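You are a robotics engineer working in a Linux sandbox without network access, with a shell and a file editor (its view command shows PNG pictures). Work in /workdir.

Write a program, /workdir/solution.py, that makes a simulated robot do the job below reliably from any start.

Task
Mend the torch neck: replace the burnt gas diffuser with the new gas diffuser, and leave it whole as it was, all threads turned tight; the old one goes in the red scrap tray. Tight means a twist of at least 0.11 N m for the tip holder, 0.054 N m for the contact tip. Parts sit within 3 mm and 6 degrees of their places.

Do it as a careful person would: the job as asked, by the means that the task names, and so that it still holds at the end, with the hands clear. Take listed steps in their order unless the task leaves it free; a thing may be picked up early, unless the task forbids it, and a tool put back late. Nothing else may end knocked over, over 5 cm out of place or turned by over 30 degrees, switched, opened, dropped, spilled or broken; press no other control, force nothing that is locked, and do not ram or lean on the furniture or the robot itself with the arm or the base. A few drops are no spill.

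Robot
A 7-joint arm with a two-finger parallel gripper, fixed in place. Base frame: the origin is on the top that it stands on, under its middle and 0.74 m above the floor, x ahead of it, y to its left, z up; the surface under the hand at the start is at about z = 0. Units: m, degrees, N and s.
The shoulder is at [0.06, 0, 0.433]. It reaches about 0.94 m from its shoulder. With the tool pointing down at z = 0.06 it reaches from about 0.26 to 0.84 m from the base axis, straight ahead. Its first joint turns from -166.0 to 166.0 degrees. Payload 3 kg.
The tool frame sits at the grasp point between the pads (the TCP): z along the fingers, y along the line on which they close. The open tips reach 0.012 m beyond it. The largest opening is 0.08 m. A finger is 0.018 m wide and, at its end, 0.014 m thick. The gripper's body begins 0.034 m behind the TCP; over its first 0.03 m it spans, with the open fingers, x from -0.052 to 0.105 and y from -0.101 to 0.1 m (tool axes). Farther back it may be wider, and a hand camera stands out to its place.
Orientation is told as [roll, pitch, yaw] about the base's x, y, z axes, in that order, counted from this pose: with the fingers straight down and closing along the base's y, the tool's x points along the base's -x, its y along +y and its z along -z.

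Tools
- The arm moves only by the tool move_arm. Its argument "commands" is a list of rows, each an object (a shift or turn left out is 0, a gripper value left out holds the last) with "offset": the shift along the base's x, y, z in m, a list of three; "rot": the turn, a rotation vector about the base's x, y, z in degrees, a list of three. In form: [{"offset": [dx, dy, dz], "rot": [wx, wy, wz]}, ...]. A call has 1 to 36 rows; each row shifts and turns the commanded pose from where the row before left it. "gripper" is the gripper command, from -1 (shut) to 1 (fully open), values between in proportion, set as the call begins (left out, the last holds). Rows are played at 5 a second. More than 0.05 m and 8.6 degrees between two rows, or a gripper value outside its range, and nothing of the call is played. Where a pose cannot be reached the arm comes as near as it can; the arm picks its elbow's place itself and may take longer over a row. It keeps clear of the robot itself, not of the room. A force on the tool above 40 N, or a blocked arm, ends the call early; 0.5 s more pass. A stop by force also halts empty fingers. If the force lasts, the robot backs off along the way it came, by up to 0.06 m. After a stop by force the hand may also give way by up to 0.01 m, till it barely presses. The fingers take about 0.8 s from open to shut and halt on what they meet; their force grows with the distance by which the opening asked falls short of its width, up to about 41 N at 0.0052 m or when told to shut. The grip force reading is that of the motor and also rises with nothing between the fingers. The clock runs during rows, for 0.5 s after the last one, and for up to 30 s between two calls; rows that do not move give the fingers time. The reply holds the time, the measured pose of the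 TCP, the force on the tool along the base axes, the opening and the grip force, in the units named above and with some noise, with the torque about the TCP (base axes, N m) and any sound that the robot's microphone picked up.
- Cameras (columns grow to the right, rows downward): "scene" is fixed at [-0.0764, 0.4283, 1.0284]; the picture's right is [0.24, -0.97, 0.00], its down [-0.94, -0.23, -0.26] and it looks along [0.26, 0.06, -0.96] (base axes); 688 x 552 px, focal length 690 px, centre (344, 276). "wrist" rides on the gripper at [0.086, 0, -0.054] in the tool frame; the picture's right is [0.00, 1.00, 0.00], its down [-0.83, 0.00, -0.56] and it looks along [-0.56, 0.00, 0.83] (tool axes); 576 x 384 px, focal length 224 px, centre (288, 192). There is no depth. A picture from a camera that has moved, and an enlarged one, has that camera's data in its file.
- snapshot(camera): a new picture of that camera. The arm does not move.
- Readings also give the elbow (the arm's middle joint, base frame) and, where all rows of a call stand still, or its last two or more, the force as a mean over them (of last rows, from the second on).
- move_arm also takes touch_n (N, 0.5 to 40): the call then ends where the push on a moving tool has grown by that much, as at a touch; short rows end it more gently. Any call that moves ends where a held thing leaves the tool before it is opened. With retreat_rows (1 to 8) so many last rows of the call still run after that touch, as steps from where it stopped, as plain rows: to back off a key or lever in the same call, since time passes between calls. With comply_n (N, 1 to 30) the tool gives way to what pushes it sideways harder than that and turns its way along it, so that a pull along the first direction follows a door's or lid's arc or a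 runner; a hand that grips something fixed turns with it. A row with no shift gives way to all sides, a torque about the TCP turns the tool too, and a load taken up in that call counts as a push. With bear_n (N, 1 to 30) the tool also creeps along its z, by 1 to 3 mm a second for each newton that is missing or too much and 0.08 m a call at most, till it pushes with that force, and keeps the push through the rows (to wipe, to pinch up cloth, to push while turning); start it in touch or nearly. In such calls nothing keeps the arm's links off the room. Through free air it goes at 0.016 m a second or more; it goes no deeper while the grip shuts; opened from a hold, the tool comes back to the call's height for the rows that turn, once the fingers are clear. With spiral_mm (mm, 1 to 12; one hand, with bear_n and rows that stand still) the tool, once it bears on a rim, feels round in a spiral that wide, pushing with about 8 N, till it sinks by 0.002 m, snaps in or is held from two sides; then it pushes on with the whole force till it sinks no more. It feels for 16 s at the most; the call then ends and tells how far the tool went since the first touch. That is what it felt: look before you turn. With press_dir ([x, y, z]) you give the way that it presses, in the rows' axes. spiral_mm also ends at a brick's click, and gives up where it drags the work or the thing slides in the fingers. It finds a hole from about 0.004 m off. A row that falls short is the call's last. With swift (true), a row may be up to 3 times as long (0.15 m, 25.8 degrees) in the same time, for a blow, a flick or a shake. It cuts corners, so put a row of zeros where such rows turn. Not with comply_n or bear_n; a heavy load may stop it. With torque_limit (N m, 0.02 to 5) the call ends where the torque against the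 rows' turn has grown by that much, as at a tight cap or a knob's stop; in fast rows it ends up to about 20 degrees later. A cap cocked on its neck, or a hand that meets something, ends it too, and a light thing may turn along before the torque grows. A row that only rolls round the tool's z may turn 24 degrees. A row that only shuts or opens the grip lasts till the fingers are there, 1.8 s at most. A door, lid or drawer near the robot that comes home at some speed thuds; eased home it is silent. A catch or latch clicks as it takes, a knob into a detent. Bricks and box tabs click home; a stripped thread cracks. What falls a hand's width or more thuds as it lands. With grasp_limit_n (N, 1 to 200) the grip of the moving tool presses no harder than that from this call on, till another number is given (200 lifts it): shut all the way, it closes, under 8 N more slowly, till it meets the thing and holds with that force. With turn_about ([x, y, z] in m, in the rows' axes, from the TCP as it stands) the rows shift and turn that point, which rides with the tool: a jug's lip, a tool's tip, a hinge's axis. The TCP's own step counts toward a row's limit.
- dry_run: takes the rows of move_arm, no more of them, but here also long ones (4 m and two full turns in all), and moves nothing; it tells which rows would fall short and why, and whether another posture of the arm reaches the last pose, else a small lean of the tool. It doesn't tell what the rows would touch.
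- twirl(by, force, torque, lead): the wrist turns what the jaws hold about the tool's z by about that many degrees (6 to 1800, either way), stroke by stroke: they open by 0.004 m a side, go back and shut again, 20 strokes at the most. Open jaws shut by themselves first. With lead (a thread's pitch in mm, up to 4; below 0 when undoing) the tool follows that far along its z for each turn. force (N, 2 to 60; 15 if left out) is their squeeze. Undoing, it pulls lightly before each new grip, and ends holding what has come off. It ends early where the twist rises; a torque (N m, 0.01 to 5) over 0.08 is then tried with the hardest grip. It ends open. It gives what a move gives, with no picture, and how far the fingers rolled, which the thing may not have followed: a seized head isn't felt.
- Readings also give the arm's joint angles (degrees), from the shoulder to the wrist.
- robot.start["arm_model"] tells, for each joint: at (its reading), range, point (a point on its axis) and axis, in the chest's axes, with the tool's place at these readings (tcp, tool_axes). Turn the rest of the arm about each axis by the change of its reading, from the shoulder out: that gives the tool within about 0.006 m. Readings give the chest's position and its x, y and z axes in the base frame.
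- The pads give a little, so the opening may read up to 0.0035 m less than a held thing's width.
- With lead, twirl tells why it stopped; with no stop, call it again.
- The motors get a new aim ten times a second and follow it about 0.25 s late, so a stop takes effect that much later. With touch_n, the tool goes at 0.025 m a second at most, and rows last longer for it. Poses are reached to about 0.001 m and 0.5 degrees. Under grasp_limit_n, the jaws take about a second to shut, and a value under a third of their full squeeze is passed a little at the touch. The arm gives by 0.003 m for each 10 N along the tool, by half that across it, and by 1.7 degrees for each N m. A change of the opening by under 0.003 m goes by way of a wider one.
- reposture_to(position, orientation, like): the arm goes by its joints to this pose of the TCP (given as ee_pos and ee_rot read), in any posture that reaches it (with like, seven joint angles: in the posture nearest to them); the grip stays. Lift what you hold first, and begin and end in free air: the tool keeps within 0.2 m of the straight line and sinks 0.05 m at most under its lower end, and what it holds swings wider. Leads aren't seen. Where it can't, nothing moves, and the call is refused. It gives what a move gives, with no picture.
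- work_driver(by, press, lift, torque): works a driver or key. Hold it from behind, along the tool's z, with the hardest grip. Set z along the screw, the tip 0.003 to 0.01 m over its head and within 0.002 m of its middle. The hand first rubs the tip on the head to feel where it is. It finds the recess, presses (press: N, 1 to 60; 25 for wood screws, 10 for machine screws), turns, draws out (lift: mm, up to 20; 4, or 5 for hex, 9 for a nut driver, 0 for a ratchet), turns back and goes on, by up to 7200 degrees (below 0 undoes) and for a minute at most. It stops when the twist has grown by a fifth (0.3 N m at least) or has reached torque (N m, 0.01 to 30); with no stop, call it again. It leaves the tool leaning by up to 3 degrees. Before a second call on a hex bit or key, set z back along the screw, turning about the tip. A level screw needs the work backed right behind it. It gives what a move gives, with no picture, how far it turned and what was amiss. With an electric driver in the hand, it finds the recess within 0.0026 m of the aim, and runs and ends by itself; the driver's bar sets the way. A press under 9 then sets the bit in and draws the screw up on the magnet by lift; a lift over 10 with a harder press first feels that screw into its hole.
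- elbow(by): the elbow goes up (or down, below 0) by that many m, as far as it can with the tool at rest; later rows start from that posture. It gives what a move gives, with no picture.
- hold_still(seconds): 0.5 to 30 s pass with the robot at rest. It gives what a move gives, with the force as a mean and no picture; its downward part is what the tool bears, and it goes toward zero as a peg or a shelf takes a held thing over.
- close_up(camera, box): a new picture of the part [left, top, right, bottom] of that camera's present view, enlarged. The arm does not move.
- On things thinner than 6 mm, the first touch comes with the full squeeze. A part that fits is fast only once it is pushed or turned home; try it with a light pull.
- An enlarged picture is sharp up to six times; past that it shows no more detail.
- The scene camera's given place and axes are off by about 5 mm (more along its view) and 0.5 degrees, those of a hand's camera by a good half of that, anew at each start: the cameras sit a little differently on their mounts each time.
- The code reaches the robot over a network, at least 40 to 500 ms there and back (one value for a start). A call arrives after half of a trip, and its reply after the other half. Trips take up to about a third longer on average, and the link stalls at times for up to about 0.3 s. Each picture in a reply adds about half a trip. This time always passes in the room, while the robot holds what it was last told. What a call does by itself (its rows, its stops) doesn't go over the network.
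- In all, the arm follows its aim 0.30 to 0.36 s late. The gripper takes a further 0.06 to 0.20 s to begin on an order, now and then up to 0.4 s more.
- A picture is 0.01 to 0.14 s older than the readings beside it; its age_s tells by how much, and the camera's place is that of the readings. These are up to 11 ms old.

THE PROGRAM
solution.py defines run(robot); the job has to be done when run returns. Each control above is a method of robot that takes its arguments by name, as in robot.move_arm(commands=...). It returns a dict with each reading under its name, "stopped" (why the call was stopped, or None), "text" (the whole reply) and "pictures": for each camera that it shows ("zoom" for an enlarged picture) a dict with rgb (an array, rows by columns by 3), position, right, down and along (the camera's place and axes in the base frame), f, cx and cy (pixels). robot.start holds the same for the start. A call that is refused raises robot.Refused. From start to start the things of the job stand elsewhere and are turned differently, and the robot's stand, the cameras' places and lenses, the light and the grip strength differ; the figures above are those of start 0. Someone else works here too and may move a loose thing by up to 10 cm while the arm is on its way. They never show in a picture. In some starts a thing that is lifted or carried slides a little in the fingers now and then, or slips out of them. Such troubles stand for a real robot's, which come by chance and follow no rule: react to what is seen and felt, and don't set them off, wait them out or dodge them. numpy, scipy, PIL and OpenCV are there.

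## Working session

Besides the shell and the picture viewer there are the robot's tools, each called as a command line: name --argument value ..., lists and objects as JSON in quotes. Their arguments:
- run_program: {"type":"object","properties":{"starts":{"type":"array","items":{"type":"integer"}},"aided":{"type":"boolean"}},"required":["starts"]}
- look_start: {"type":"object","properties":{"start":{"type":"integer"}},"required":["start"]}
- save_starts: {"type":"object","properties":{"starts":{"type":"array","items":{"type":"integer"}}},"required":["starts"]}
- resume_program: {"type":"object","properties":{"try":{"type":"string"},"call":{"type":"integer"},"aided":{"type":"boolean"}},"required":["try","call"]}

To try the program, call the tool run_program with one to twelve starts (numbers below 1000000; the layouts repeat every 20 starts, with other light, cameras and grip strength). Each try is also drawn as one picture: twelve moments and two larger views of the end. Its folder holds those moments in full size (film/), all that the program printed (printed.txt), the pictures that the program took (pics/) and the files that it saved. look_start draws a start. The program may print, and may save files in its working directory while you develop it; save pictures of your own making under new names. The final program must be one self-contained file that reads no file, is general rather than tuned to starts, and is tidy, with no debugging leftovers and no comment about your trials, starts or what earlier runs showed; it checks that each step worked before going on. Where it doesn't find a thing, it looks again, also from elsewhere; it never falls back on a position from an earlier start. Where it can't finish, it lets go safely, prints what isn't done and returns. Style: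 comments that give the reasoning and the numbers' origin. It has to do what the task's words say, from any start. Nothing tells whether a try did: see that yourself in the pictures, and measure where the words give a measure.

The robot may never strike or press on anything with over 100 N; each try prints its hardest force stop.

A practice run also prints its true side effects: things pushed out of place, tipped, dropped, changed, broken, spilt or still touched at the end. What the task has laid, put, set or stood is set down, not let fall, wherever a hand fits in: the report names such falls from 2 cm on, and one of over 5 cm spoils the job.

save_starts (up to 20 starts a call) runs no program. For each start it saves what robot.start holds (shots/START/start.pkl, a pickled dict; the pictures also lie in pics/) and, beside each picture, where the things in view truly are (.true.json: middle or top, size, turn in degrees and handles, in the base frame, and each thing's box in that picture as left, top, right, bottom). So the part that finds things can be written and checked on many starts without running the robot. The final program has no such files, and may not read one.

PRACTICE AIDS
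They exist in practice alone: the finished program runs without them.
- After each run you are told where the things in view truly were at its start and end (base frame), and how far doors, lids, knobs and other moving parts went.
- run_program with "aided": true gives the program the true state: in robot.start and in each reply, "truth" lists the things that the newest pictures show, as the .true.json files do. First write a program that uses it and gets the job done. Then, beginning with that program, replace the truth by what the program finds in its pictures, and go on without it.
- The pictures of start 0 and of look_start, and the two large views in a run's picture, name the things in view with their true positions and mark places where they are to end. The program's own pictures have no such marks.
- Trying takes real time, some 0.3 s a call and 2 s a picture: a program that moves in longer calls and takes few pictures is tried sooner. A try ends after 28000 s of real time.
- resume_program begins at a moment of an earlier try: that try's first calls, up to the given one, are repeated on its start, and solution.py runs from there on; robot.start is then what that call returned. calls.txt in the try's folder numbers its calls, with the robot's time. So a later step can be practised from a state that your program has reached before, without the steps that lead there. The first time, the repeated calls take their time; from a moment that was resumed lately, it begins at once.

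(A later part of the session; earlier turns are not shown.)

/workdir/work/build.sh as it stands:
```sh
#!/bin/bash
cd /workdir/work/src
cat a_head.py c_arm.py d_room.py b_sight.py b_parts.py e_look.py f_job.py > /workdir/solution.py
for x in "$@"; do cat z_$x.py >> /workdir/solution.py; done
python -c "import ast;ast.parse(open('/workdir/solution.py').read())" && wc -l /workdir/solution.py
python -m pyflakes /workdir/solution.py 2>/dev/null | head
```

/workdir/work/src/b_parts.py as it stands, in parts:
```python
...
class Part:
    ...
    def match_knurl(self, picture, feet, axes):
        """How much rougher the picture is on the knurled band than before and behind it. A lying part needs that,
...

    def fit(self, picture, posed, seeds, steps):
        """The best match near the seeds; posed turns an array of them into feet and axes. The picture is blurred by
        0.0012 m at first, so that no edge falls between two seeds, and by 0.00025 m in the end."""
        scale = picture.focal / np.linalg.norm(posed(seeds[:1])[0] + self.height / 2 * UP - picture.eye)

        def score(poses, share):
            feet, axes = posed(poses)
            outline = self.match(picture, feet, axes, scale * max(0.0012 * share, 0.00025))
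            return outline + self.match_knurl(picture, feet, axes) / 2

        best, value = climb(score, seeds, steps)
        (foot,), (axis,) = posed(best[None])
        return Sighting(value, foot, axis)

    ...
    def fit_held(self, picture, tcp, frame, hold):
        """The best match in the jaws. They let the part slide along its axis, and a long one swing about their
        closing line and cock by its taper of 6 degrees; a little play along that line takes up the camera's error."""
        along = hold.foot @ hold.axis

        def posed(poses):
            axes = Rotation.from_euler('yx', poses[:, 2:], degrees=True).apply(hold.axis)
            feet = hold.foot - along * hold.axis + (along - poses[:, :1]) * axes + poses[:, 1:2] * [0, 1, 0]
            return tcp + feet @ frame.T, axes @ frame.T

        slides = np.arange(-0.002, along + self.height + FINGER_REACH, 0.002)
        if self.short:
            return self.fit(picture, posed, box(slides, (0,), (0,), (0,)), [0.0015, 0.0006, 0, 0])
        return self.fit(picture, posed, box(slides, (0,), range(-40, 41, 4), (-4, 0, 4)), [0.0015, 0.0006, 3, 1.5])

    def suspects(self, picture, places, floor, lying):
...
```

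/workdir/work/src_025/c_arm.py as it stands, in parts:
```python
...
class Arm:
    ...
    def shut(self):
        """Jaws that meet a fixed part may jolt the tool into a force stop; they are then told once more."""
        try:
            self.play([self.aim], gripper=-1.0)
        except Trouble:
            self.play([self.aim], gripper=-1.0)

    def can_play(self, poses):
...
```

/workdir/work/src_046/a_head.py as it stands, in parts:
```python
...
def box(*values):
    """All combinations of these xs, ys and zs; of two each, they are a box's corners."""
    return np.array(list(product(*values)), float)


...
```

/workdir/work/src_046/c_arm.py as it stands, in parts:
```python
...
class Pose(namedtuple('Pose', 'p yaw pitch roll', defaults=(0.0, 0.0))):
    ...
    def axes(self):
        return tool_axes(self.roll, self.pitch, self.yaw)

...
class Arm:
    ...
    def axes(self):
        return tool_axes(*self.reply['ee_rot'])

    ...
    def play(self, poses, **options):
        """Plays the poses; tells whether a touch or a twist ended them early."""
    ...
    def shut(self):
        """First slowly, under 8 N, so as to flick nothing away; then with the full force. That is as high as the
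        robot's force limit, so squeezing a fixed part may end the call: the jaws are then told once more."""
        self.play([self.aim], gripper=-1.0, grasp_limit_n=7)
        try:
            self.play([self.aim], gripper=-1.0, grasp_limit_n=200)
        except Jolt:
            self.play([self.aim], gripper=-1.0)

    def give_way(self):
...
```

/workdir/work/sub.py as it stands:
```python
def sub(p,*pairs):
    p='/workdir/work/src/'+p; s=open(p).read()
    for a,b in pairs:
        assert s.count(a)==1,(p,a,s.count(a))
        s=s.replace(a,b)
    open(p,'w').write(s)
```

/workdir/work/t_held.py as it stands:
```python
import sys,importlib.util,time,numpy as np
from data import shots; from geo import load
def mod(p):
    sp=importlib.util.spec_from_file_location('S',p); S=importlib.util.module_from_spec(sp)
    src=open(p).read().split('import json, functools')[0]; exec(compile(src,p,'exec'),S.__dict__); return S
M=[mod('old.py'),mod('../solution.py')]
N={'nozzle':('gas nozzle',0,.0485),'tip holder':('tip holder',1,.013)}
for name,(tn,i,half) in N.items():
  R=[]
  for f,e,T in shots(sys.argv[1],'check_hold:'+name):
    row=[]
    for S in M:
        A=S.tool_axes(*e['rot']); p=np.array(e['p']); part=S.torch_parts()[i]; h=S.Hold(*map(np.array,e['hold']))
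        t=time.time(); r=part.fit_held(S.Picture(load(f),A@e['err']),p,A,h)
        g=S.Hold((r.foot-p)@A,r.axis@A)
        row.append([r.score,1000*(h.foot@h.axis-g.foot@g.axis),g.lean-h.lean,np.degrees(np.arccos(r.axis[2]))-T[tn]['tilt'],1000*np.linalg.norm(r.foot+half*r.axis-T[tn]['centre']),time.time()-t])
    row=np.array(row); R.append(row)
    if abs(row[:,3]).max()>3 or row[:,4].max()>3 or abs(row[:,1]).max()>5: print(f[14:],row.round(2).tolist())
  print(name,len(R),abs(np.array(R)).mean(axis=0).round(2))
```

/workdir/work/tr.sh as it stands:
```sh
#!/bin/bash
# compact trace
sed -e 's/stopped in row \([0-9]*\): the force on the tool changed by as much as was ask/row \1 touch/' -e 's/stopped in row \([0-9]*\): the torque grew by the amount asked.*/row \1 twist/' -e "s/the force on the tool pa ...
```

```bash
cd /workdir/work; python - <<'E'
from sub import sub
sub('b_parts.py',
('''    def fit(self, picture, posed, seeds, steps):
        """The best match near the seeds; posed turns an array of them into feet and axes. The picture is blurred by
        0.0012 m at first, so that no edge falls between two seeds, and by 0.00025 m in the end."""
''','''    def fit(self, picture, posed, seeds, steps, handicap=lambda poses: 0.0):
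        """The best match near the seeds; posed turns an array of them into feet and axes. The picture is blurred by
        0.0012 m at first, so that no edge falls between two seeds, and by 0.00025 m in the end."""
'''),
("return outline + self.match_knurl(picture, feet, axes) / 2\n","return outline + self.match_knurl(picture, feet, axes) / 2 - handicap(poses)\n"),
('''        return self.fit(picture, posed, box(slides, (0,), range(-40, 41, 4), (-4, 0, 4)), [0.0015, 0.0006, 3, 1.5])
''','''        # A swing goes along the camera's view and shows little: 10 degrees of it have to gain 0.02, the match's noise.
        return self.fit(picture, posed, box(slides, (0,), range(-40, 41, 4), (-4, 0, 4)), [0.0015, 0.0006, 3, 1.5],
                        lambda poses: 0.002 * abs(poses[:, 2]))
'''))
E
./build.sh dev; python t_held.py '04[678]*' | grep -A1 "start104\|start122\|start109\|^nozzle\|^tip"; cat src/z_drops.py src/z_torture.py
```

```text
1841 /workdir/solution.py
047_start104/pics/313_wrist.png [[0.52, 39.52, 16.59, 12.69, 17.85, 0.1], [0.81, 38.02, 1.05, 0.77, 2.14, 0.22]]
047_start104/pics/317_wrist.png [[0.53, -0.89, -10.83, -3.26, 4.58, 0.08], [0.75, -1.25, -13.14, -0.43, 1.87, 0.2]]
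047_start104/pics/322_wrist.png [[0.57, 1.49, 12.0, 7.06, 16.01, 0.09], [0.79, -0.31, -2.31, -0.18, 2.68, 0.2]]
047_start104/pics/327_wrist.png [[0.55, -1.16, -8.0, -5.26, 7.25, 0.09], [0.72, -1.83, -12.4, -0.19, 3.0, 0.22]]
047_start104/pics/333_wrist.png [[0.45, 0.13, -1.99, -3.77, 5.89, 0.09], [0.65, -0.25, -3.99, -0.79, 3.18, 0.2]]
048_start116/pics/313_wrist.png [[0.59, 1.55, -3.68, 3.68, 2.52, 0.11], [0.58, 1.55, -3.68, 3.68, 2.53, 0.23]]
nozzle 63 [[0.67 1.99 1.45 1.17 2.03 0.11]
 [0.7  1.95 1.13 0.72 1.41 0.22]]
--
047_start109/pics/252_wrist.png [[0.67, 2.21, -6.18, 5.98, 2.28, 0.09], [0.68, 2.53, -7.85, 7.77, 2.67, 0.17]]
047_start111/pics/245_wrist.png [[0.67, -0.18, -3.34, 3.34, 1.36, 0.09], [0.66, 1.16, 3.54, 3.56, 2.19, 0.16]]
--
048_start122/pics/127_wrist.png [[0.66, -1.19, 3.0, 3.1, 1.45, 0.09], [0.65, -0.83, 1.27, 1.48, 1.14, 0.15]]
048_start123/pics/246_wrist.png [[0.64, -0.51, -5.32, 5.22, 1.67, 0.09], [0.64, -0.63, -4.46, 4.37, 1.79, 0.16]]
tip holder 60 [[0.69 0.95 2.41 2.26 1.5  0.09]
 [0.69 0.9  2.01 2.08 1.43 0.16]]


def plan_drops(robot):
    P={0:[.3072,.3082],1:[.2758,.3528],2:[.4763,.0849],3:[.0582,.5182],4:[.4325,.22],5:[.1014,.4023],6:[.0394,.5178],7:[.3983,.2508],8:[-.2262,.3423],9:[.4283,-.2212],10:[.1897,.5065],11:[.1504,.4386],12:[.3416,.3428],13:[.3488,.4159],14:[.0892,.5258],15:[.3444,.2504],16:[.4313,.1018],17:[.2648,.3657],18:[.4796,.0733],19:[.3958,.1589]}
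    n=min(P,key=lambda k:np.linalg.norm(np.subtract(P[k],robot.start['ee_pos'][:2])))
    N,H,R,B,W='nozzle','tip holder','spatter ring','burnt diffuser','new diffuser'
    plans=[[(N,'park',.5),(W,'thread_on',.4)],[(H,'park',.4),(R,'thread_on',.5)],[(R,'park',.3),(N,'thread_on',.6)],[(B,'scrap',.5),(H,'thread_on',.6)],
           [(N,'park',.25),(B,'scrap',.2)],[(W,'thread_on',.7),(H,'park',.7)]]
    say('layout',n,plans[n%6]); return list(plans[n%6])


def run(robot):
    J=Mender(Spy(robot)); arm=J.arm
    rng=np.random.default_rng(int(robot.start['pictures']['scene']['rgb'].astype(int).sum())+SEED)
    J.persist(J.survey); J.persist(partial(J.search,J.new)); T=J.places[TORCH]
    def spot():
        k=rng.choice(['torch','torch','torch','leaflet','tray','pedestal','part','rack'])
        if k=='torch': return k,placed(np.array([rng.uniform(-.06,.13),rng.uniform(-.07,.07),0]),T,T[2])
        if k=='leaflet' and LEAFLET in J.places: L=J.places[LEAFLET]; return k,placed(np.array([rng.uniform(-.15,.15),rng.uniform(-.04,.01),0]),L,L[2])
        if k=='tray': L=J.places[TRAY]; return k,placed(np.array([rng.uniform(-.09,.09),rng.uniform(-.07,.07),0]),L,L[2])
        if k=='rack': L=J.places[RACK]; return k,placed(np.array([rng.uniform(-.15,.15),rng.uniform(-.05,.05),0]),L,L[2])
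        if k=='pedestal': return k,np.array([rng.uniform(.05,.2),rng.uniform(.25,.29),0])
        if k=='part':
            P=[p for p in J.parts if J.on_bench(p)]
            if P: return k,at_height(P[rng.integers(len(P))].foot,0)+.045*heading(rng.uniform(0,360))
        return spot()
    def dropper():
        part=J.held
        for _ in range(20):
            k,c=spot(); S=J.solids()+PEDESTAL; O=[]
            for yaw,pitch in product(yaws_like(0,c,30),[rng.choice([0,10,20,30])]):
                for z in np.arange(.06,.2,.02):
                    pose=Pose(c+z*UP,yaw,pitch); pose=pose.moved(-pose.axes@J.hold.foot)
                    if crowding(pose,.04,S)==0 and gap(J.load@pose.axes.T+pose.p,S)>.01: O.append((z+rng.uniform(0,.02),pose)); break
            if O: break
        J.approach(O); arm.open(.05); say('   FORCED DROP',part.name,k,c); J.release(); part.known=False; J.robot.hold_still(seconds=4)
        return True
    def attempt(step,name):
        t0=J.robot.last['time_s']
        try: J.persist(step); ok='OK'
        except Failure as f: ok='FAIL '+str(f)
        say('RESULT',name,ok,round(J.robot.last['time_s']-t0)); return ok=='OK'
    def upright(part):
        return partial(J.bring,part,J.park)
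    for part in PLAN(J):
        if J.on_torch(part) and part is not J.nozzle and J.on_torch(J.nozzle): break
        if not attempt(partial(J.bring,part,dropper),'drop '+part.name): break
        ok=attempt(lambda: J.bring(part,J.park) and stands(part),'recover '+part.name); t=J.robot.T.get(NAMES[part.name]); print(part.name,ok,t and (t['centre'],t['tilt']))
        if not ok: break
SEED=1
PLAN=lambda J:[J.nozzle,J.nozzle,J.new,J.holder,J.holder,J.ring,J.burnt]
```

run_program --starts '[124,125,126,127,128,129,130,131,132,133,134,135]' --aided true

```text
start 124: the program ran to its end; ended at 603 s after 311 calls; force stops 1, the hardest at 40 N; side effects: none; picture: runs/049_start124/film.png
truly, at the start (base frame, m): new gas diffuser middle [0.184, 0.366, 0.008], turned -53.0 degrees; contact tip middle [0.24, 0.5, 0.161], turned -90.0 degrees; gas nozzle middle [0.24, 0.5, 0.133], turned -90.0 degrees; red scrap tray top [0.138, 0.629, 0.004], turned -97.0 degrees
truly, at the end (base frame, m): contact tip middle [0.24, 0.5, 0.161], turned 107.0 degrees; gas nozzle middle [0.24, 0.5, 0.133], turned -90.0 degrees; burnt gas diffuser middle [0.138, 0.633, 0.012], turned -103.0 degrees; red scrap tray top [0.138, 0.629, 0.004], turned -97.0 degrees
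Trying again: stopped in row 1: the held thing left the tool; the commanded pose is now the measured one.
Trying again: it slipped out of the fingers.
The torch is mended and the burnt diffuser is scrapped.

start 125: the program ran to its end; ended at 833 s after 396 calls; force stops 0; side effects: none; picture: runs/049_start125/film.png
truly, at the start (base frame, m): new gas diffuser middle [0.347, 0.147, 0.008], turned -20.0 degrees; gas nozzle middle [0.24, 0.4, 0.133], turned -90.0 degrees; red scrap tray top [0.15, 0.565, 0.004], turned -119.0 degrees
truly, at the end (base frame, m): contact tip middle [0.24, 0.4, 0.161], turned -125.0 degrees; gas nozzle middle [0.24, 0.4, 0.133], turned -88.0 degrees; burnt gas diffuser middle [0.15, 0.566, 0.012], turned -95.0 degrees; red scrap tray top [0.15, 0.565, 0.004], turned -119.0 degrees; leaflet middle [0.448, 0.533, 0.133], turned -94.0 degrees
Trying again: it slipped out of the fingers.
Trying again: it slipped out of the fingers.
Trying again: it slipped out of the fingers.
The torch is mended and the burnt diffuser is scrapped.

start 126: the program ran to its end; ended at 599 s after 281 calls; force stops 2, the hardest at 40 N; side effects: none; picture: runs/049_start126/film.png
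truly, at the start (base frame, m): new gas diffuser middle [0.098, 0.32, 0.008], turned 176.0 degrees; gas nozzle middle [0.19, 0.4, 0.133], turned -90.0 degrees; red scrap tray top [0.226, 0.663, 0.004], turned -91.0 degrees; leaflet middle [0.409, 0.531, 0.133], turned -96.0 degrees
truly, at the end (base frame, m): contact tip middle [0.19, 0.4, 0.161], turned 143.0 degrees; gas nozzle middle [0.19, 0.4, 0.133], turned -90.0 degrees; burnt gas diffuser middle [0.229, 0.664, 0.012], turned -91.0 degrees; red scrap tray top [0.226, 0.663, 0.004], turned -91.0 degrees; leaflet middle [0.409, 0.531, 0.133], turned -96.0 degrees
The torch is mended and the burnt diffuser is scrapped.

start 127: the program ran to its end; ended at 619 s after 383 calls; force stops 0; side effects: none; picture: runs/049_start127/film.png
truly, at the start (base frame, m): new gas diffuser middle [0.311, 0.308, 0.008], turned -133.0 degrees; contact tip middle [0.24, 0.5, 0.161], turned -90.0 degrees; gas nozzle middle [0.24, 0.5, 0.133], turned -90.0 degrees; red scrap tray top [0.198, 0.765, 0.004], turned -73.0 degrees
truly, at the end (base frame, m): contact tip middle [0.24, 0.5, 0.161], turned -110.0 degrees; gas nozzle middle [0.239, 0.5, 0.133], turned -71.0 degrees; burnt gas diffuser middle [0.197, 0.767, 0.012], turned -88.0 degrees; red scrap tray top [0.198, 0.765, 0.004], turned -73.0 degrees; leaflet middle [0.459, 0.561, 0.133], turned -96.0 degrees
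Trying again: it slipped out of the fingers.
Trying again: it slipped out of the fingers.
The torch is mended and the burnt diffuser is scrapped.

start 128: the program ran to its end; ended at 526 s after 284 calls; force stops 1, the hardest at 40 N; side effects: none; picture: runs/049_start128/film.png
truly, at the start (base frame, m): new gas diffuser middle [0.0, 0.455, 0.008], turned 132.0 degrees; contact tip middle [0.09, 0.55, 0.161], turned -90.0 degrees; gas nozzle middle [0.09, 0.55, 0.133], turned -90.0 degrees; red scrap tray top [-0.007, 0.809, 0.004], turned -73.0 degrees
truly, at the end (base frame, m): contact tip middle [0.09, 0.55, 0.161], turned -146.0 degrees; gas nozzle middle [0.09, 0.55, 0.133], turned -95.0 degrees; burnt gas diffuser middle [-0.009, 0.805, 0.012], turned 171.0 degrees; red scrap tray top [-0.007, 0.809, 0.004], turned -73.0 degrees; leaflet middle [0.361, 0.5, 0.133], turned -108.0 degrees
The torch is mended and the burnt diffuser is scrapped.

start 129: the program ran to its end; ended at 695 s after 334 calls; force stops 0; side effects: none; picture: runs/049_start129/film.png
truly, at the start (base frame, m): new gas diffuser middle [0.103, -0.236, 0.008], turned -95.0 degrees; contact tip middle [0.5, -0.24, 0.161], turned -180.0 degrees; gas nozzle middle [0.5, -0.24, 0.133], turned -180.0 degrees; red scrap tray top [0.755, -0.219, 0.004], turned -170.0 degrees
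truly, at the end (base frame, m): contact tip middle [0.5, -0.24, 0.161], turned 133.0 degrees; gas nozzle middle [0.501, -0.24, 0.133], turned 150.0 degrees; burnt gas diffuser middle [0.76, -0.22, 0.012], turned 177.0 degrees; red scrap tray top [0.755, -0.219, 0.004], turned -170.0 degrees
Trying again: the nozzle has slid in the fingers.
The torch is mended and the burnt diffuser is scrapped.

start 130: the program ran to its end; ended at 588 s after 301 calls; force stops 1, the hardest at 40 N; side effects: none; picture: runs/049_start130/film.png
truly, at the start (base frame, m): new gas diffuser middle [0.804, 0.232, 0.022], turned -51.0 degrees; contact tip middle [0.5, 0.24, 0.161], turned 0.0 degrees; gas nozzle middle [0.5, 0.24, 0.133], turned 0.0 degrees
truly, at the end (base frame, m): contact tip middle [0.5, 0.24, 0.161], turned -171.0 degrees; gas nozzle middle [0.5, 0.24, 0.133], turned 1.0 degrees; burnt gas diffuser middle [0.24, 0.283, 0.012], turned -1.0 degrees; red scrap tray top [0.24, 0.282, 0.004], turned -13.0 degrees; leaflet middle [0.567, 0.482, 0.133], turned -7.0 degrees
The torch is mended and the burnt diffuser is scrapped.

start 131: the program ran to its end; ended at 511 s after 286 calls; force stops 1, the hardest at 40 N; side effects: none; picture: runs/049_start131/film.png
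truly, at the start (base frame, m): new gas diffuser middle [0.204, 0.309, 0.022], turned 162.0 degrees; contact tip middle [0.19, 0.45, 0.161], turned -90.0 degrees; gas nozzle middle [0.19, 0.45, 0.133], turned -90.0 degrees; red scrap tray top [0.17, 0.692, 0.004], turned -81.0 degrees; leaflet middle [0.461, 0.557, 0.133], turned -97.0 degrees
truly, at the end (base frame, m): contact tip middle [0.19, 0.45, 0.161], turned 138.0 degrees; gas nozzle middle [0.19, 0.45, 0.133], turned -90.0 degrees; burnt gas diffuser middle [0.168, 0.692, 0.012], turned -74.0 degrees; red scrap tray top [0.17, 0.692, 0.004], turned -81.0 degrees
The torch is mended and the burnt diffuser is scrapped.

start 132: the program ran to its end; ended at 1168 s after 590 calls; force stops 0; side effects: torch nozzle on the floor; picture: runs/049_start132/film.png
truly, at the start (base frame, m): new gas diffuser middle [0.316, 0.31, 0.008], turned 99.0 degrees; contact tip middle [0.24, 0.45, 0.161], turned -90.0 degrees; gas nozzle middle [0.24, 0.45, 0.133], turned -90.0 degrees; red scrap tray top [0.174, 0.666, 0.004], turned -96.0 degrees
truly, at the end (base frame, m): new gas diffuser middle [0.241, 0.45, 0.108], turned 99.0 degrees; spatter ring middle [0.24, 0.45, 0.121], turned -52.0 degrees; tip holder middle [0.24, 0.45, 0.138], turned 175.0 degrees; contact tip middle [0.24, 0.45, 0.161], turned 175.0 degrees; gas nozzle middle [-0.588, 1.335, -0.726], turned -89.0 degrees; burnt gas diffuser middle [0.176, 0.667, 0.012], turned -112.0 degrees; red scrap tray top [0.174, 0.667, 0.004], turned -96.0 degrees
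Trying again: it slipped out of the fingers.
Trying again: it slipped out of the fingers.
Trying again: the nozzle is not where it was.
Cannot push the nozzle on: the nozzle is not to be got back.
Not done: push the nozzle on.

start 133: the program ran to its end; ended at 542 s after 282 calls; force stops 0; side effects: none; picture: runs/049_start133/film.png
truly, at the start (base frame, m): new gas diffuser middle [0.321, 0.309, 0.008], turned 162.0 degrees; contact tip middle [0.55, 0.21, 0.161], turned 180.0 degrees; gas nozzle middle [0.55, 0.21, 0.133], turned 180.0 degrees; red scrap tray top [0.809, 0.308, 0.004], turned -159.0 degrees; leaflet middle [0.665, -0.069, 0.133], turned -164.0 degrees
truly, at the end (base frame, m): contact tip middle [0.55, 0.21, 0.161], turned -175.0 degrees; gas nozzle middle [0.55, 0.21, 0.133], turned -178.0 degrees; burnt gas diffuser middle [0.809, 0.311, 0.012], turned 82.0 degrees; red scrap tray top [0.809, 0.308, 0.004], turned -159.0 degrees
The torch is mended and the burnt diffuser is scrapped.

start 134: the program ran to its end; ended at 574 s after 285 calls; force stops 0; side effects: none; picture: runs/049_start134/film.png
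truly, at the start (base frame, m): new gas diffuser middle [0.287, 0.358, 0.008], turned -120.0 degrees; gas nozzle middle [0.19, 0.55, 0.133], turned -90.0 degrees; red scrap tray top [0.196, 0.803, 0.004], turned -69.0 degrees
truly, at the end (base frame, m): contact tip middle [0.19, 0.55, 0.161], turned 147.0 degrees; gas nozzle middle [0.191, 0.55, 0.133], turned -94.0 degrees; burnt gas diffuser middle [0.2, 0.805, 0.012], turned -70.0 degrees; red scrap tray top [0.196, 0.803, 0.004], turned -69.0 degrees; leaflet middle [0.44, 0.579, 0.133], turned -85.0 degrees
The torch is mended and the burnt diffuser is scrapped.

start 135: the program ran to its end; ended at 714 s after 320 calls; force stops 2, the hardest at 40 N; side effects: none; picture: runs/049_start135/film.png
truly, at the start (base frame, m): new gas diffuser middle [0.27, 0.17, 0.008], turned -29.0 degrees; contact tip middle [0.19, 0.55, 0.161], turned -90.0 degrees; gas nozzle middle [0.19, 0.55, 0.133], turned -90.0 degrees; red scrap tray top [0.152, 0.786, 0.004], turned -113.0 degrees
truly, at the end (base frame, m): contact tip middle [0.19, 0.55, 0.161], turned 149.0 degrees; gas nozzle middle [0.19, 0.551, 0.133], turned -94.0 degrees; burnt gas diffuser middle [0.152, 0.784, 0.012], turned -67.0 degrees; red scrap tray top [0.152, 0.787, 0.004], turned -113.0 degrees
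Trying again: the new diffuser does not go on.
The torch is mended and the burnt diffuser is scrapped.
```

```bash
cd /workdir; work/tr.sh runs/049_start132 | sed -n '/tighten_tip/,$p' | cut -c1-200 | head -40; echo -----; work/tr.sh runs/049_start135 | grep -B10 -A14 "TROUBLE" | cut -c1-220; echo ----; for d in runs/04[789]*; do awk -v d=$d '/^\[/{tag=$0} /left the tool/{print d, tag, substr($0,1,150)}' $d/trace.txt; done | cut -c1-220
```

```text
[267 t=603.4 pic43] tighten_tip
    ! 274 {'torque_limit': 0.11} 619.4 [0.2398, 0.4502, 0.1678] [0.1, -0.1, 151.7] F [0.3, 0.0, -0.2] Tz -0.07 w 0.011 row 3 twist
[277 t=625.6 pic43] take_from_bench:nozzle
     seen nozzle True [0.0812 0.4505 0.    ]  err [ 0.2  0.5 -0.5] S80 tw29 b66 L38 
     grip [0.0814, 0.4511, 0.0703] [0.0, 0.0, 151.1]
[288 t=647.5 pic45] thread_on:nozzle
   SLID nozzle [-441.6   74.2  981.3] tilt 83 w 0.0001 652.4
    ! 290 {} 652.4 [0.1732, 0.4511, 0.2938] [0.1, 0.0, 151.1] F [0.5, 0.2, 0.1] Tz -0.02 w 0.0001 stopped in row 18: the held thing left the tool; the commanded pose is thud, thud []
   TROUBLE in thread_on it slipped out of the fingers []
   MOVED gas nozzle [-0.25, 0.598, -0.709] [-0.533, 1.044, -0.726] 90 654.2
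    ! 291 {'gripper': -0.04249999999999998} 654.2 [0.1704, 0.4512, 0.2941] [0.1, -0.1, 151.2] F [-0.8, -0.4, 0.0] Tz -0.04 w 0.0379  thud, thud []
   MOVED gas nozzle [-0.533, 1.044, -0.726] [-0.588, 1.335, -0.726] 90 658.2
[292 t=658.2 pic45] search:nozzle
     seen nozzle False [0.1732 0.4509 0.2237]  err None 0.14 0.16 ([-0.588, 1.335, -0.726], 90)
     seen nozzle True [0.2245 0.5923 0.0133] [0.1038 0.9946 0.    ] err [ 817.5 -694.4  739.3] S20 L42 S15 L34 S15 L34 S20 L41 S21 L44 S23 L44 S13 L32 S14 L50 tw60 b222? S14 L37 S21 L43 S19 L39 tw33 b
[366 t=756.1 pic107] shove:nozzle
[373 t=803.3 pic107] search:nozzle
     seen nozzle True [0.2266 0.5909 0.0133] [0.0764 0.9971 0.    ] err [ 818.3 -695.7  739.3] S31 L42 S28 L44 S25 L43 S19 L32 S19 L33 S15 L28 S10 L55 tw33 b40? S11 L56 tw32 b32? S24 L51 tw36 b52 S14 
[424 t=862.7 pic152] shove:nozzle
[431 t=901.4 pic152] search:nozzle
     seen nozzle True [0.2249 0.5909 0.0133] [0.0905 0.9959 0.    ] err [ 817.2 -695.8  739.3] S29 L42 S25 L37 tw19 b89? S20 L32 S21 L32 S15 L27 S11 L50 tw33 b51? S8 L51 tw36 b54? S24 L48 tw30 b47 S15
[496 t=987.6 pic209] take_from_bench:nozzle
     seen nozzle True [0.2358 0.6301 0.0462] [-0.0138  0.9406 -0.3394] err [ 823.2 -659.3  755.8] S14 L33 tw31 b43 ([-0.588, 1.335, -0.726], 90)
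   TROUBLE in take_from_bench the nozzle is not where it was []
[504 t=1020.7 pic211] search:nozzle
     seen nozzle True [0.2246 0.5933 0.0133] [0.099  0.9951 0.    ] err [ 817.4 -693.4  739.3] S32 L40 S20 L32 S28 L31 S30 L28 S18 L31 S5 L50 tw36 b51? S6 L49 tw38 b49? S19 L51 tw32 b48 S28 L31 S6 L18
[552 t=1075.7 pic253] shove:nozzle
    ! 556 {'touch_n': 5} 1109.1 [0.2312, 0.7071, 0.0424] [0.1, -0.1, 84.4] F [-0.1, 0.6, 0.2] Tz 0.02 w 0.0 row 7 touche  []
[558 t=1113.0 pic253] search:nozzle
   TROUBLE in search the nozzle is not to be got back ['S31', 'L43', 'S24', 'L45', 'S22', 'L29', 'S14', 'L27', 'S24', 'L52', 'tw37', 'b43', 'S12', 'L52', 'tw35', 'b39?', 'S27', 'L51', 'tw36', 'b43', '
-----
     seen burnt diffuser True [0.1518 0.7836 0.004 ]  err [-0.2 -0.4  0. ] S71 tw54 b79 L45 tw42 b77 
[148 t=312.4 pic30] take_from_bench:new diffuser
     seen new diffuser True [0.2698 0.1694 0.    ]  err [-0.2 -0.6  0. ] S81 tw49 b216 L48 tw51 b169? 
     grip [0.2699, 0.1679, 0.0151] [0.0, 0.1, -131.0]
[159 t=337.1 pic32] thread_on:new diffuser
   SLID new diffuser [ 0.5 -0.4  1.9] tilt 0 w 0.0177 344.9
     hold 0.57 slide 2.5 swing 0
   SLID new diffuser [1.  0.  4.6] tilt 0 w 0.0176 353.9
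    ! 164 {'touch_n': 6} 356.0 [0.1895, 0.5485, 0.1202] [0.0, 0.1, -131.0] F [-1.3, 0.8, 1.3] Tz -0.01 w 0.0176 row 6 touche  []
    ! 165 {'bear_n': 8, 'spiral_mm': 4} 361.8 [0.1891, 0.5494, 0.1198] [0.3, 0.0, -130.6] F [-0.3, -1.2, 0.7] Tz 0.01 w 0.0176 stopped in row 5: it sank and bears again, or is held from two sides;   []
   TROUBLE in thread_on the new diffuser does not go on []
[168 t=369.6 pic33] park:new diffuser
     hold 0.64 slide 4.7 swing 0
    ! 172 {'touch_n': 3} 381.2 [0.2897, 0.4094, 0.02] [0.3, 0.0, -130.6] F [-0.1, -0.3, 0.7] Tz -0.01 w 0.0176 row 22 touch  []
     seen new diffuser True [0.2903 0.41   0.    ]  err [-0.7 -0.   0. ] S81 tw52 b224 L49 tw48 b176 
[176 t=384.6 pic36] take_from_bench:new diffuser
     seen new diffuser True [0.2905 0.4099 0.    ]  err [-0.5 -0.1  0. ] S81 tw51 b240 L46 tw49 b235? 
     grip [0.29, 0.4102, 0.0154] [-0.2, 0.0, -130.1]
[187 t=404.7 pic38] thread_on:new diffuser
     elbow [46.5, 37.4, 8.3, 135.0, -32.0, 9.2, -145.1]
     hold 0.65 slide -0.2 swing 0
    ! 193 {'touch_n': 6} 423.8 [0.19, 0.5496, 0.1152] [0.0, 0.0, -159.6] F [-0.8, 0.3, 1.4] Tz 0.02 w 0.0179 row 8 touche  []
[195 t=428.1 pic39] search:new diffuser
     seen new diffuser True [0.1902 0.5493 0.0994]  err [-0.8 -0.7 -0.6] 0.65 
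     seen new diffuser True [0.1902 0.5493 0.0994]  err [-0.8 -0.7 -0.6]  
----
runs/047_start100 [42 t=72.5 pic15] park:nozzle     ! 44 move_arm {} 77.8 [0.0285, 0.5468, 0.1611] [-0.2, -0.4, -150.3] F [1.2, 0.1, -0.7] Tz 0.01 w 0.0 stopped in row 21: the held thing left the to
runs/047_start103 [290 t=528.9 pic47] thread_on:nozzle     ! 292 move_arm {} 532.0 [0.3519, 0.4447, 0.2944] [0.1, -0.2, 150.7] F [0.0, 0.4, 0.0] Tz -0.01 w 0.0 stopped in row 13: the held thing left the to
runs/048_start114 [120 t=202.3 pic24] park:spatter ring     ! 122 move_arm {} 207.2 [-0.071, 0.4304, 0.1751] [0.2, 0.2, -120.0] F [0.3, -1.0, -0.1] Tz 0.03 w 0.0004 stopped in row 21: the held thing left th
runs/048_start114 [300 t=524.7 pic51] thread_on:nozzle     ! 302 move_arm {} 527.4 [0.0286, 0.5511, 0.2638] [-0.1, -0.1, 159.9] F [0.0, 0.7, 0.2] Tz 0.0 w 0.0 stopped in row 10: the held thing left the too
runs/048_start115 [194 t=351.7 pic40] take_from_bench:tip holder     ! 205 move_arm {} 370.2 [0.0302, 0.5484, 0.0702] [0.0, 0.1, -130.1] F [0.9, -0.4, -0.2] Tz -0.01 w 0.0 stopped in row 5: the held thing left the t
runs/048_start117 [57 t=90.7 pic18] unscrew:tip holder     ! 62 move_arm {'gripper': -1.0, 'grasp_limit_n': 200} 101.1 [0.2403, 0.4, 0.1536] [0.3, 0.1, -0.1] F [-0.3, -0.8, 0.0] Tz -0.04 w 0.0149 stopped i
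runs/048_start117 [57 t=90.7 pic18] unscrew:tip holder    TROUBLE in unscrew stopped in row 1: the held thing left the tool; the commanded pose is now the measured one []
runs/048_start117 [57 t=90.7 pic18] unscrew:tip holder    TROUBLE in take_from_torch stopped in row 1: the held thing left the tool; the commanded pose is now the measured one []
runs/048_start120 [43 t=69.1 pic15] park:nozzle     ! 45 move_arm {} 73.4 [0.0311, 0.5492, 0.2317] [0.0, 0.3, -149.8] F [0.8, -0.3, -0.5] Tz -0.01 w 0.0002 stopped in row 17: the held thing left the
runs/048_start120 [56 t=83.7 pic20] take_from_bench:nozzle     ! 67 move_arm {} 108.3 [0.0768, 0.4592, 0.0576] [0.1, -24.9, 119.3] F [-0.9, -0.5, -0.3] Tz 0.01 w 0.0001 stopped in row 5: the held thing left th
runs/048_start121 [66 t=125.6 pic23] unscrew:tip holder     ! 106 move_arm {} 215.6 [0.2398, 0.5, 0.2066] [0.2, 0.2, -119.6] F [0.3, -0.2, 0.0] Tz 0.01 w 0.0002 stopped in row 4: the held thing left the too
runs/049_start124 [54 t=99.0 pic15] unscrew:tip holder     ! 64 move_arm {'gripper': -1.0, 'grasp_limit_n': 200} 122.3 [0.239, 0.5, 0.1546] [0.1, 0.1, -0.4] F [-0.4, -2.1, 0.7] Tz 0.02 w 0.0146 stopped in 
runs/049_start124 [54 t=99.0 pic15] unscrew:tip holder    TROUBLE in unscrew stopped in row 1: the held thing left the tool; the commanded pose is now the measured one []
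runs/049_start124 [54 t=99.0 pic15] unscrew:tip holder    TROUBLE in take_from_torch stopped in row 1: the held thing left the tool; the commanded pose is now the measured one []
runs/049_start124 [267 t=519.4 pic39] take_from_bench:nozzle     ! 278 move_arm {} 538.0 [0.3793, 0.4212, 0.1146] [0.0, -0.1, 150.0] F [0.5, 0.3, -0.2] Tz 0.0 w 0.0002 stopped in row 5: the held thing left the t
runs/049_start125 [119 t=258.2 pic24] park:spatter ring     ! 121 move_arm {} 265.1 [0.5, 0.198, 0.2409] [-0.2, 0.3, -178.6] F [0.0, 0.4, -0.4] Tz -0.02 w 0.0 stopped in row 26: the held thing left the tool
runs/049_start125 [158 t=320.3 pic44] park:spatter ring     ! 161 move_arm {} 327.1 [0.4975, 0.1997, 0.2603] [0.1, -0.3, 3.7] F [0.6, -1.3, 0.1] Tz 0.03 w 0.0001 stopped in row 19: the held thing left the t
runs/049_start125 [240 t=511.5 pic61] thread_on:spatter ring     ! 242 move_arm {} 514.3 [0.5007, 0.1974, 0.156] [0.1, 0.1, -48.9] F [0.7, 0.3, -0.7] Tz -0.01 w 0.0 stopped in row 7: the held thing left the tool
runs/049_start127 [46 t=60.3 pic18] park:nozzle     ! 48 move_arm {} 65.8 [0.0787, 0.4989, 0.1135] [-0.3, 0.4, -164.8] F [-0.1, -0.3, -0.3] Tz 0.02 w 0.0001 stopped in row 22: the held thing left th
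runs/049_start127 [143 t=232.9 pic29] park:spatter ring     ! 145 move_arm {} 238.0 [0.0818, 0.6582, 0.0857] [0.0, -0.1, -120.0] F [0.5, -0.4, -0.6] Tz 0.02 w 0.0002 stopped in row 23: the held thing left t
runs/049_start132 [112 t=253.7 pic18] park:spatter ring     ! 114 move_arm {} 258.5 [-0.0023, 0.3635, 0.198] [0.2, -0.5, -119.5] F [1.3, 0.8, -0.6] Tz 0.0 w 0.0 stopped in row 17: the held thing left the to
runs/049_start132 [288 t=647.5 pic45] thread_on:nozzle     ! 290 move_arm {} 652.4 [0.1732, 0.4511, 0.2938] [0.1, 0.0, 151.1] F [0.5, 0.2, 0.1] Tz -0.02 w 0.0001 stopped in row 18: the held thing left the 
```

View /workdir/runs/049_start132/film.png

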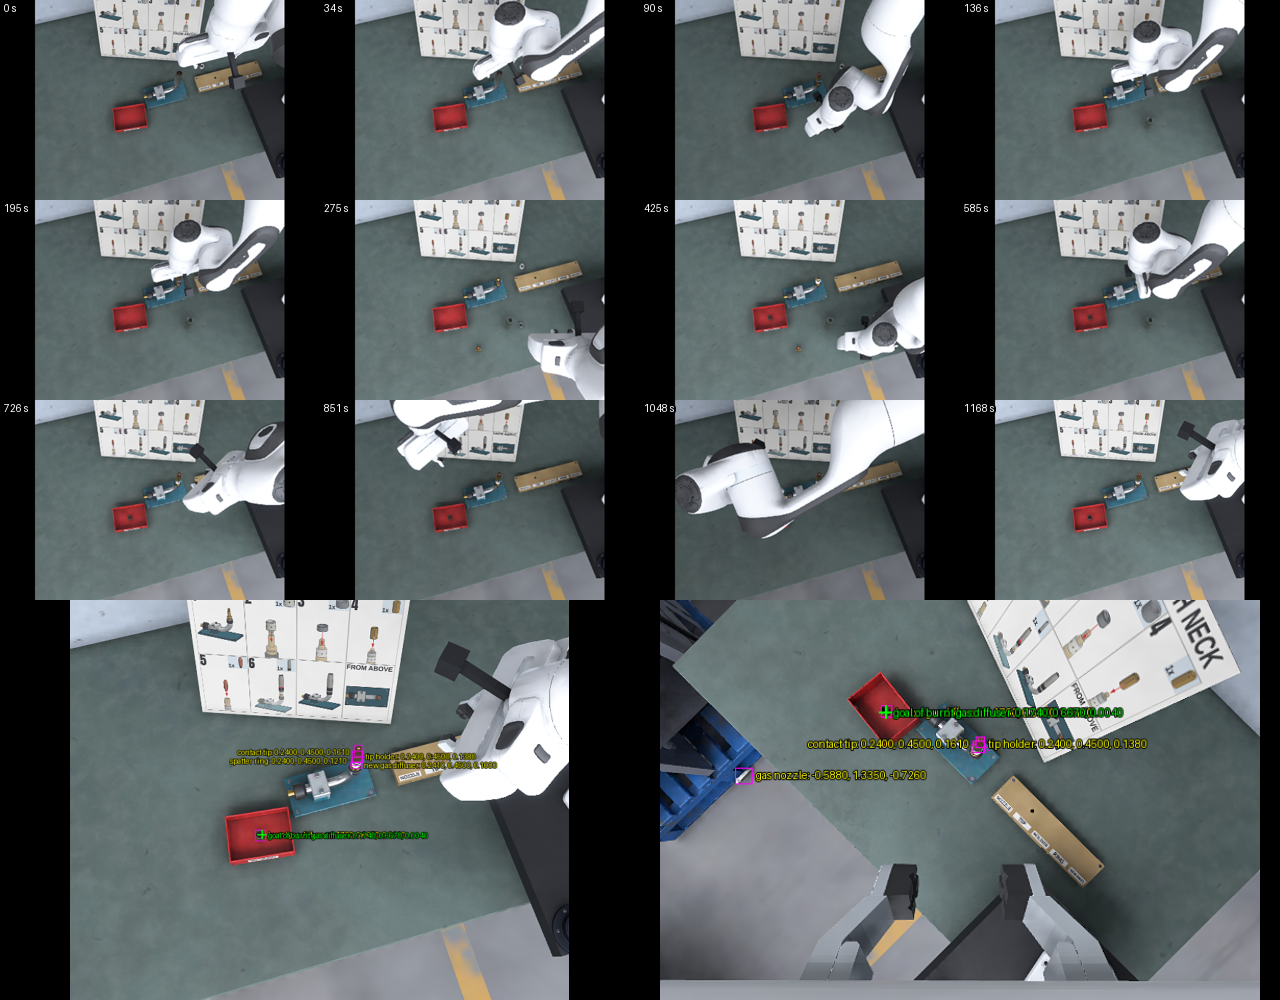

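```bash
cd /workdir; work/tr.sh runs/049_start125 | sed -n '/take_from_torch:spatter/,/take_from_bench:tip/p' | cut -c1-190
```

```text
[108 t=233.2 pic24] take_from_torch:spatter ring
     elbow [78.5, 37.3, 14.8, 124.1, -25.9, 21.4, -126.2]
     grip [0.2403, 0.3986, 0.131] [0.1, 0.2, -118.8]
[119 t=258.2 pic24] park:spatter ring
    ! 121 {} 265.1 [0.5, 0.198, 0.2409] [-0.2, 0.3, -178.6] F [0.0, 0.4, -0.4] Tz -0.02 w 0.0 stopped in row 26: the held thing left the tool; the commanded pose is thud []
   TROUBLE in park it slipped out of the fingers []
[125 t=273.7 pic24] search:spatter ring
   MOVED spatter ring [0.24, 0.4, 0.121] [0.472, 0.217, 0.005] 0 277.4
     seen spatter ring True [0.4719 0.218  0.    ]  err [-0.1  1.  -0.5] S74 tw78 b152? L34 S23 L39 S20 L39 S22 L24 S22 L34 S21 L34 S74 tw78 b153? L34 S14 L37 S13 L33 S22 L40 S20 L40 S20 L39
[147 t=297.8 pic42] take_from_bench:spatter ring
     seen spatter ring True [0.4726 0.216  0.    ]  err [ 0.6 -1.  -0.5] S73 tw44 b131 L53 tw46 b104 
     grip [0.4733, 0.2162, 0.0146] [0.1, -0.2, 40.7]
[158 t=320.3 pic44] park:spatter ring
     elbow [7.7, 38.3, 12.4, 134.2, -43.3, 10.9, 19.4]
   SLID spatter ring [ 22.3  13.3 245.1] tilt 0 w 0.0001 327.1
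    ! 161 {} 327.1 [0.4975, 0.1997, 0.2603] [0.1, -0.3, 3.7] F [0.6, -1.3, 0.1] Tz 0.03 w 0.0001 stopped in row 19: the held thing left the tool; the commanded pose is thud []
   TROUBLE in park it slipped out of the fingers []
[163 t=332.8 pic44] search:spatter ring
     seen spatter ring True [0.4767 0.2124 0.    ]  err [ 1.7  0.4 -0.5] S82 tw80 b175 L32 
[167 t=337.1 pic46] take_from_bench:spatter ring
     seen spatter ring True [0.4752 0.2113 0.    ]  err [ 0.2 -0.7 -0.5] S71 tw46 b123 L50 tw47 b92 
     grip [0.4756, 0.2112, 0.0143] [0.0, -0.1, -48.9]
[178 t=359.4 pic48] park:spatter ring
     hold 0.58 slide 0.9 swing 0
    ! 182 {'touch_n': 3} 369.3 [0.5011, 0.1992, 0.0143] [0.0, -0.1, -48.9] F [0.3, -0.4, 0.6] Tz 0.01 w 0.0181 row 25 touch  []
     seen spatter ring True [0.5005 0.1994 0.    ]  err [-0.5 -0.6 -0.5] S72 tw47 b122 L55 tw49 b109 
[186 t=373.2 pic51] take_from_torch:burnt diffuser
     grip [0.2406, 0.3985, 0.1143] [-0.1, 0.0, -19.2]
[196 t=397.8 pic51] scrap:burnt diffuser
    ! 202 {'touch_n': 3} 415.4 [0.151, 0.5655, 0.0182] [-0.1, 0.0, -19.2] F [0.0, -0.3, 0.7] Tz 0.02 w 0.0176 row 25 touch  []
     seen burnt diffuser True [0.1497 0.5649 0.004 ]  err [-0.3 -1.1  0. ] S69 tw47 b80 L48 tw46 b77 
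[206 t=419.0 pic54] take_from_bench:new diffuser
     seen new diffuser True [0.3469 0.1461 0.    ]  err [-0.1 -0.9  0. ] S77 tw45 b235 L49 tw51 b223 
     grip [0.3462, 0.1454, 0.0146] [0.2, 0.0, -18.9]
[217 t=443.2 pic56] thread_on:new diffuser
     hold 0.43 slide 0.5 swing -0
    ! 221 {'touch_n': 6} 458.7 [0.2392, 0.3995, 0.1346] [0.6, -0.1, -18.9] F [3.1, 3.3, -2.3] Tz -0.01 w 0.0184 row 34 touch  []
    ! 222 {'bear_n': 8, 'spiral_mm': 4} 480.2 [0.2403, 0.3998, 0.1142] [-0.1, 0.2, -18.4] F [-13.4, 5.4, 4.6] Tz 0.03 w 0.0184   []
    ! 223 {'touch_n': 6} 481.7 [0.2402, 0.3998, 0.1142] [0.0, 0.2, -18.4] F [-0.7, 0.3, 0.8] Tz 0.02 w 0.0184 row 3 touche  []
[225 t=485.3 pic57] search:new diffuser
     seen new diffuser True [0.2402 0.3993 0.1006]  err [-0.8 -0.7  0.6] 0.64 
     seen new diffuser True [0.2402 0.3993 0.1006]  err [-0.8 -0.7  0.6]  
[229 t=488.1 pic59] take_from_bench:spatter ring
     seen spatter ring True [0.5005 0.1993 0.    ]  err [-0.5 -0.7 -0.5] S73 tw47 b118 L51 tw47 b88 
     grip [0.5011, 0.1966, 0.0154] [0.0, 0.1, -48.9]
[240 t=511.5 pic61] thread_on:spatter ring
   SLID spatter ring [  1.1   0.8 140. ] tilt 0 w 0.0 514.3
    ! 242 {} 514.3 [0.5007, 0.1974, 0.156] [0.1, 0.1, -48.9] F [0.7, 0.3, -0.7] Tz -0.01 w 0.0 stopped in row 7: the held thing left the tool; the commanded pose is   []
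   TROUBLE in thread_on it slipped out of the fingers []
[246 t=523.4 pic61] search:spatter ring
     seen spatter ring True [0.4971 0.1994 0.    ]  err [-1.9 -1.6 -0.5] S74 tw82 b153? L32 S19 L39 S17 L41 S24 L32 S31 L34 S75 tw82 b178? L31 S12 L38 S10 L28 S21 L41 S17 L41 S19 L32 S18 L37
[282 t=561.9 pic91] take_from_bench:spatter ring
     seen spatter ring True [0.499 0.2   0.   ]  err [-0.  -1.  -0.5] S71 tw40 b137 L50 tw45 b106 
     grip [0.5003, 0.1974, 0.0149] [0.0, 0.2, 100.8]
[293 t=584.3 pic93] thread_on:spatter ring
     hold 0.53 slide 0.8 swing -0
    ! 297 {'touch_n': 6} 601.5 [0.2414, 0.3963, 0.1309] [0.1, -0.3, 100.8] F [-1.1, -0.1, -0.2] Tz 0.01 w 0.0179 row 35 touch  []
[299 t=605.6 pic94] search:spatter ring
     seen spatter ring True [0.2402 0.3993 0.1174]  err [-0.8 -0.7  0.9] 0.55 
     seen spatter ring True [0.2402 0.3993 0.1174]  err [-0.8 -0.7  0.9]  
[303 t=608.5 pic96] take_from_bench:tip holder
```

View /workdir/runs/049_start125/film.png

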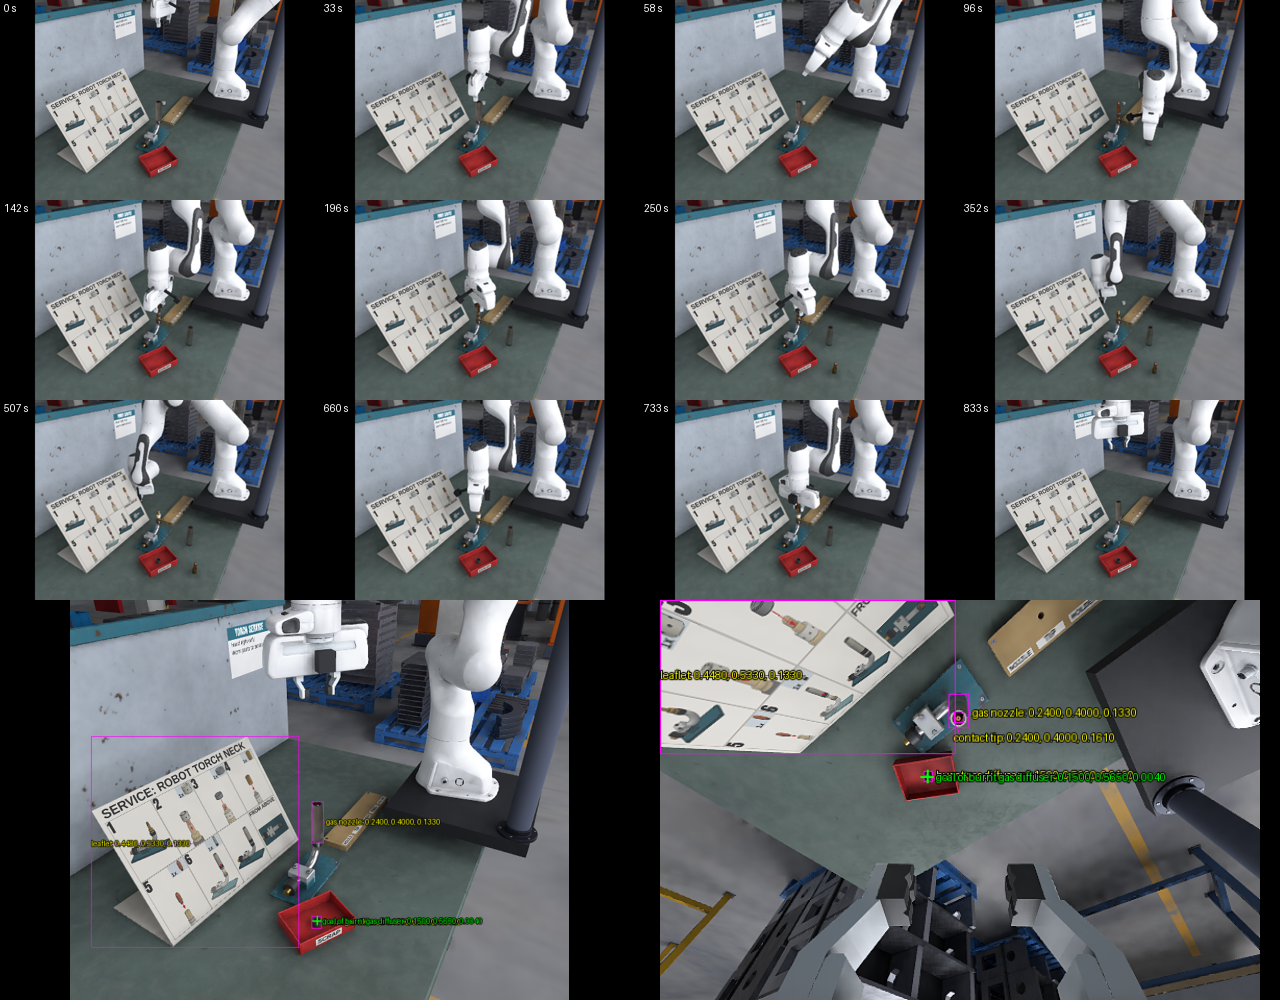

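```bash
cd /workdir/work; python - <<'E'
from sub import sub
sub('c_arm.py',
('''        robot's force limit, so squeezing a fixed part may end the call: the jaws are then told once more."""
''','''        robot's force limit, so squeezing a fixed part may end the call, and so may a part that settles between the
        pads: the jaws are then told once more. Their width tells what they have got."""
'''),
('''        except Jolt:
            self.play([self.aim], gripper=-1.0)
''','''        except Trouble:
            self.play([self.aim], gripper=-1.0)
'''))
E
./build.sh dev
```

```text
1842 /workdir/solution.py
```

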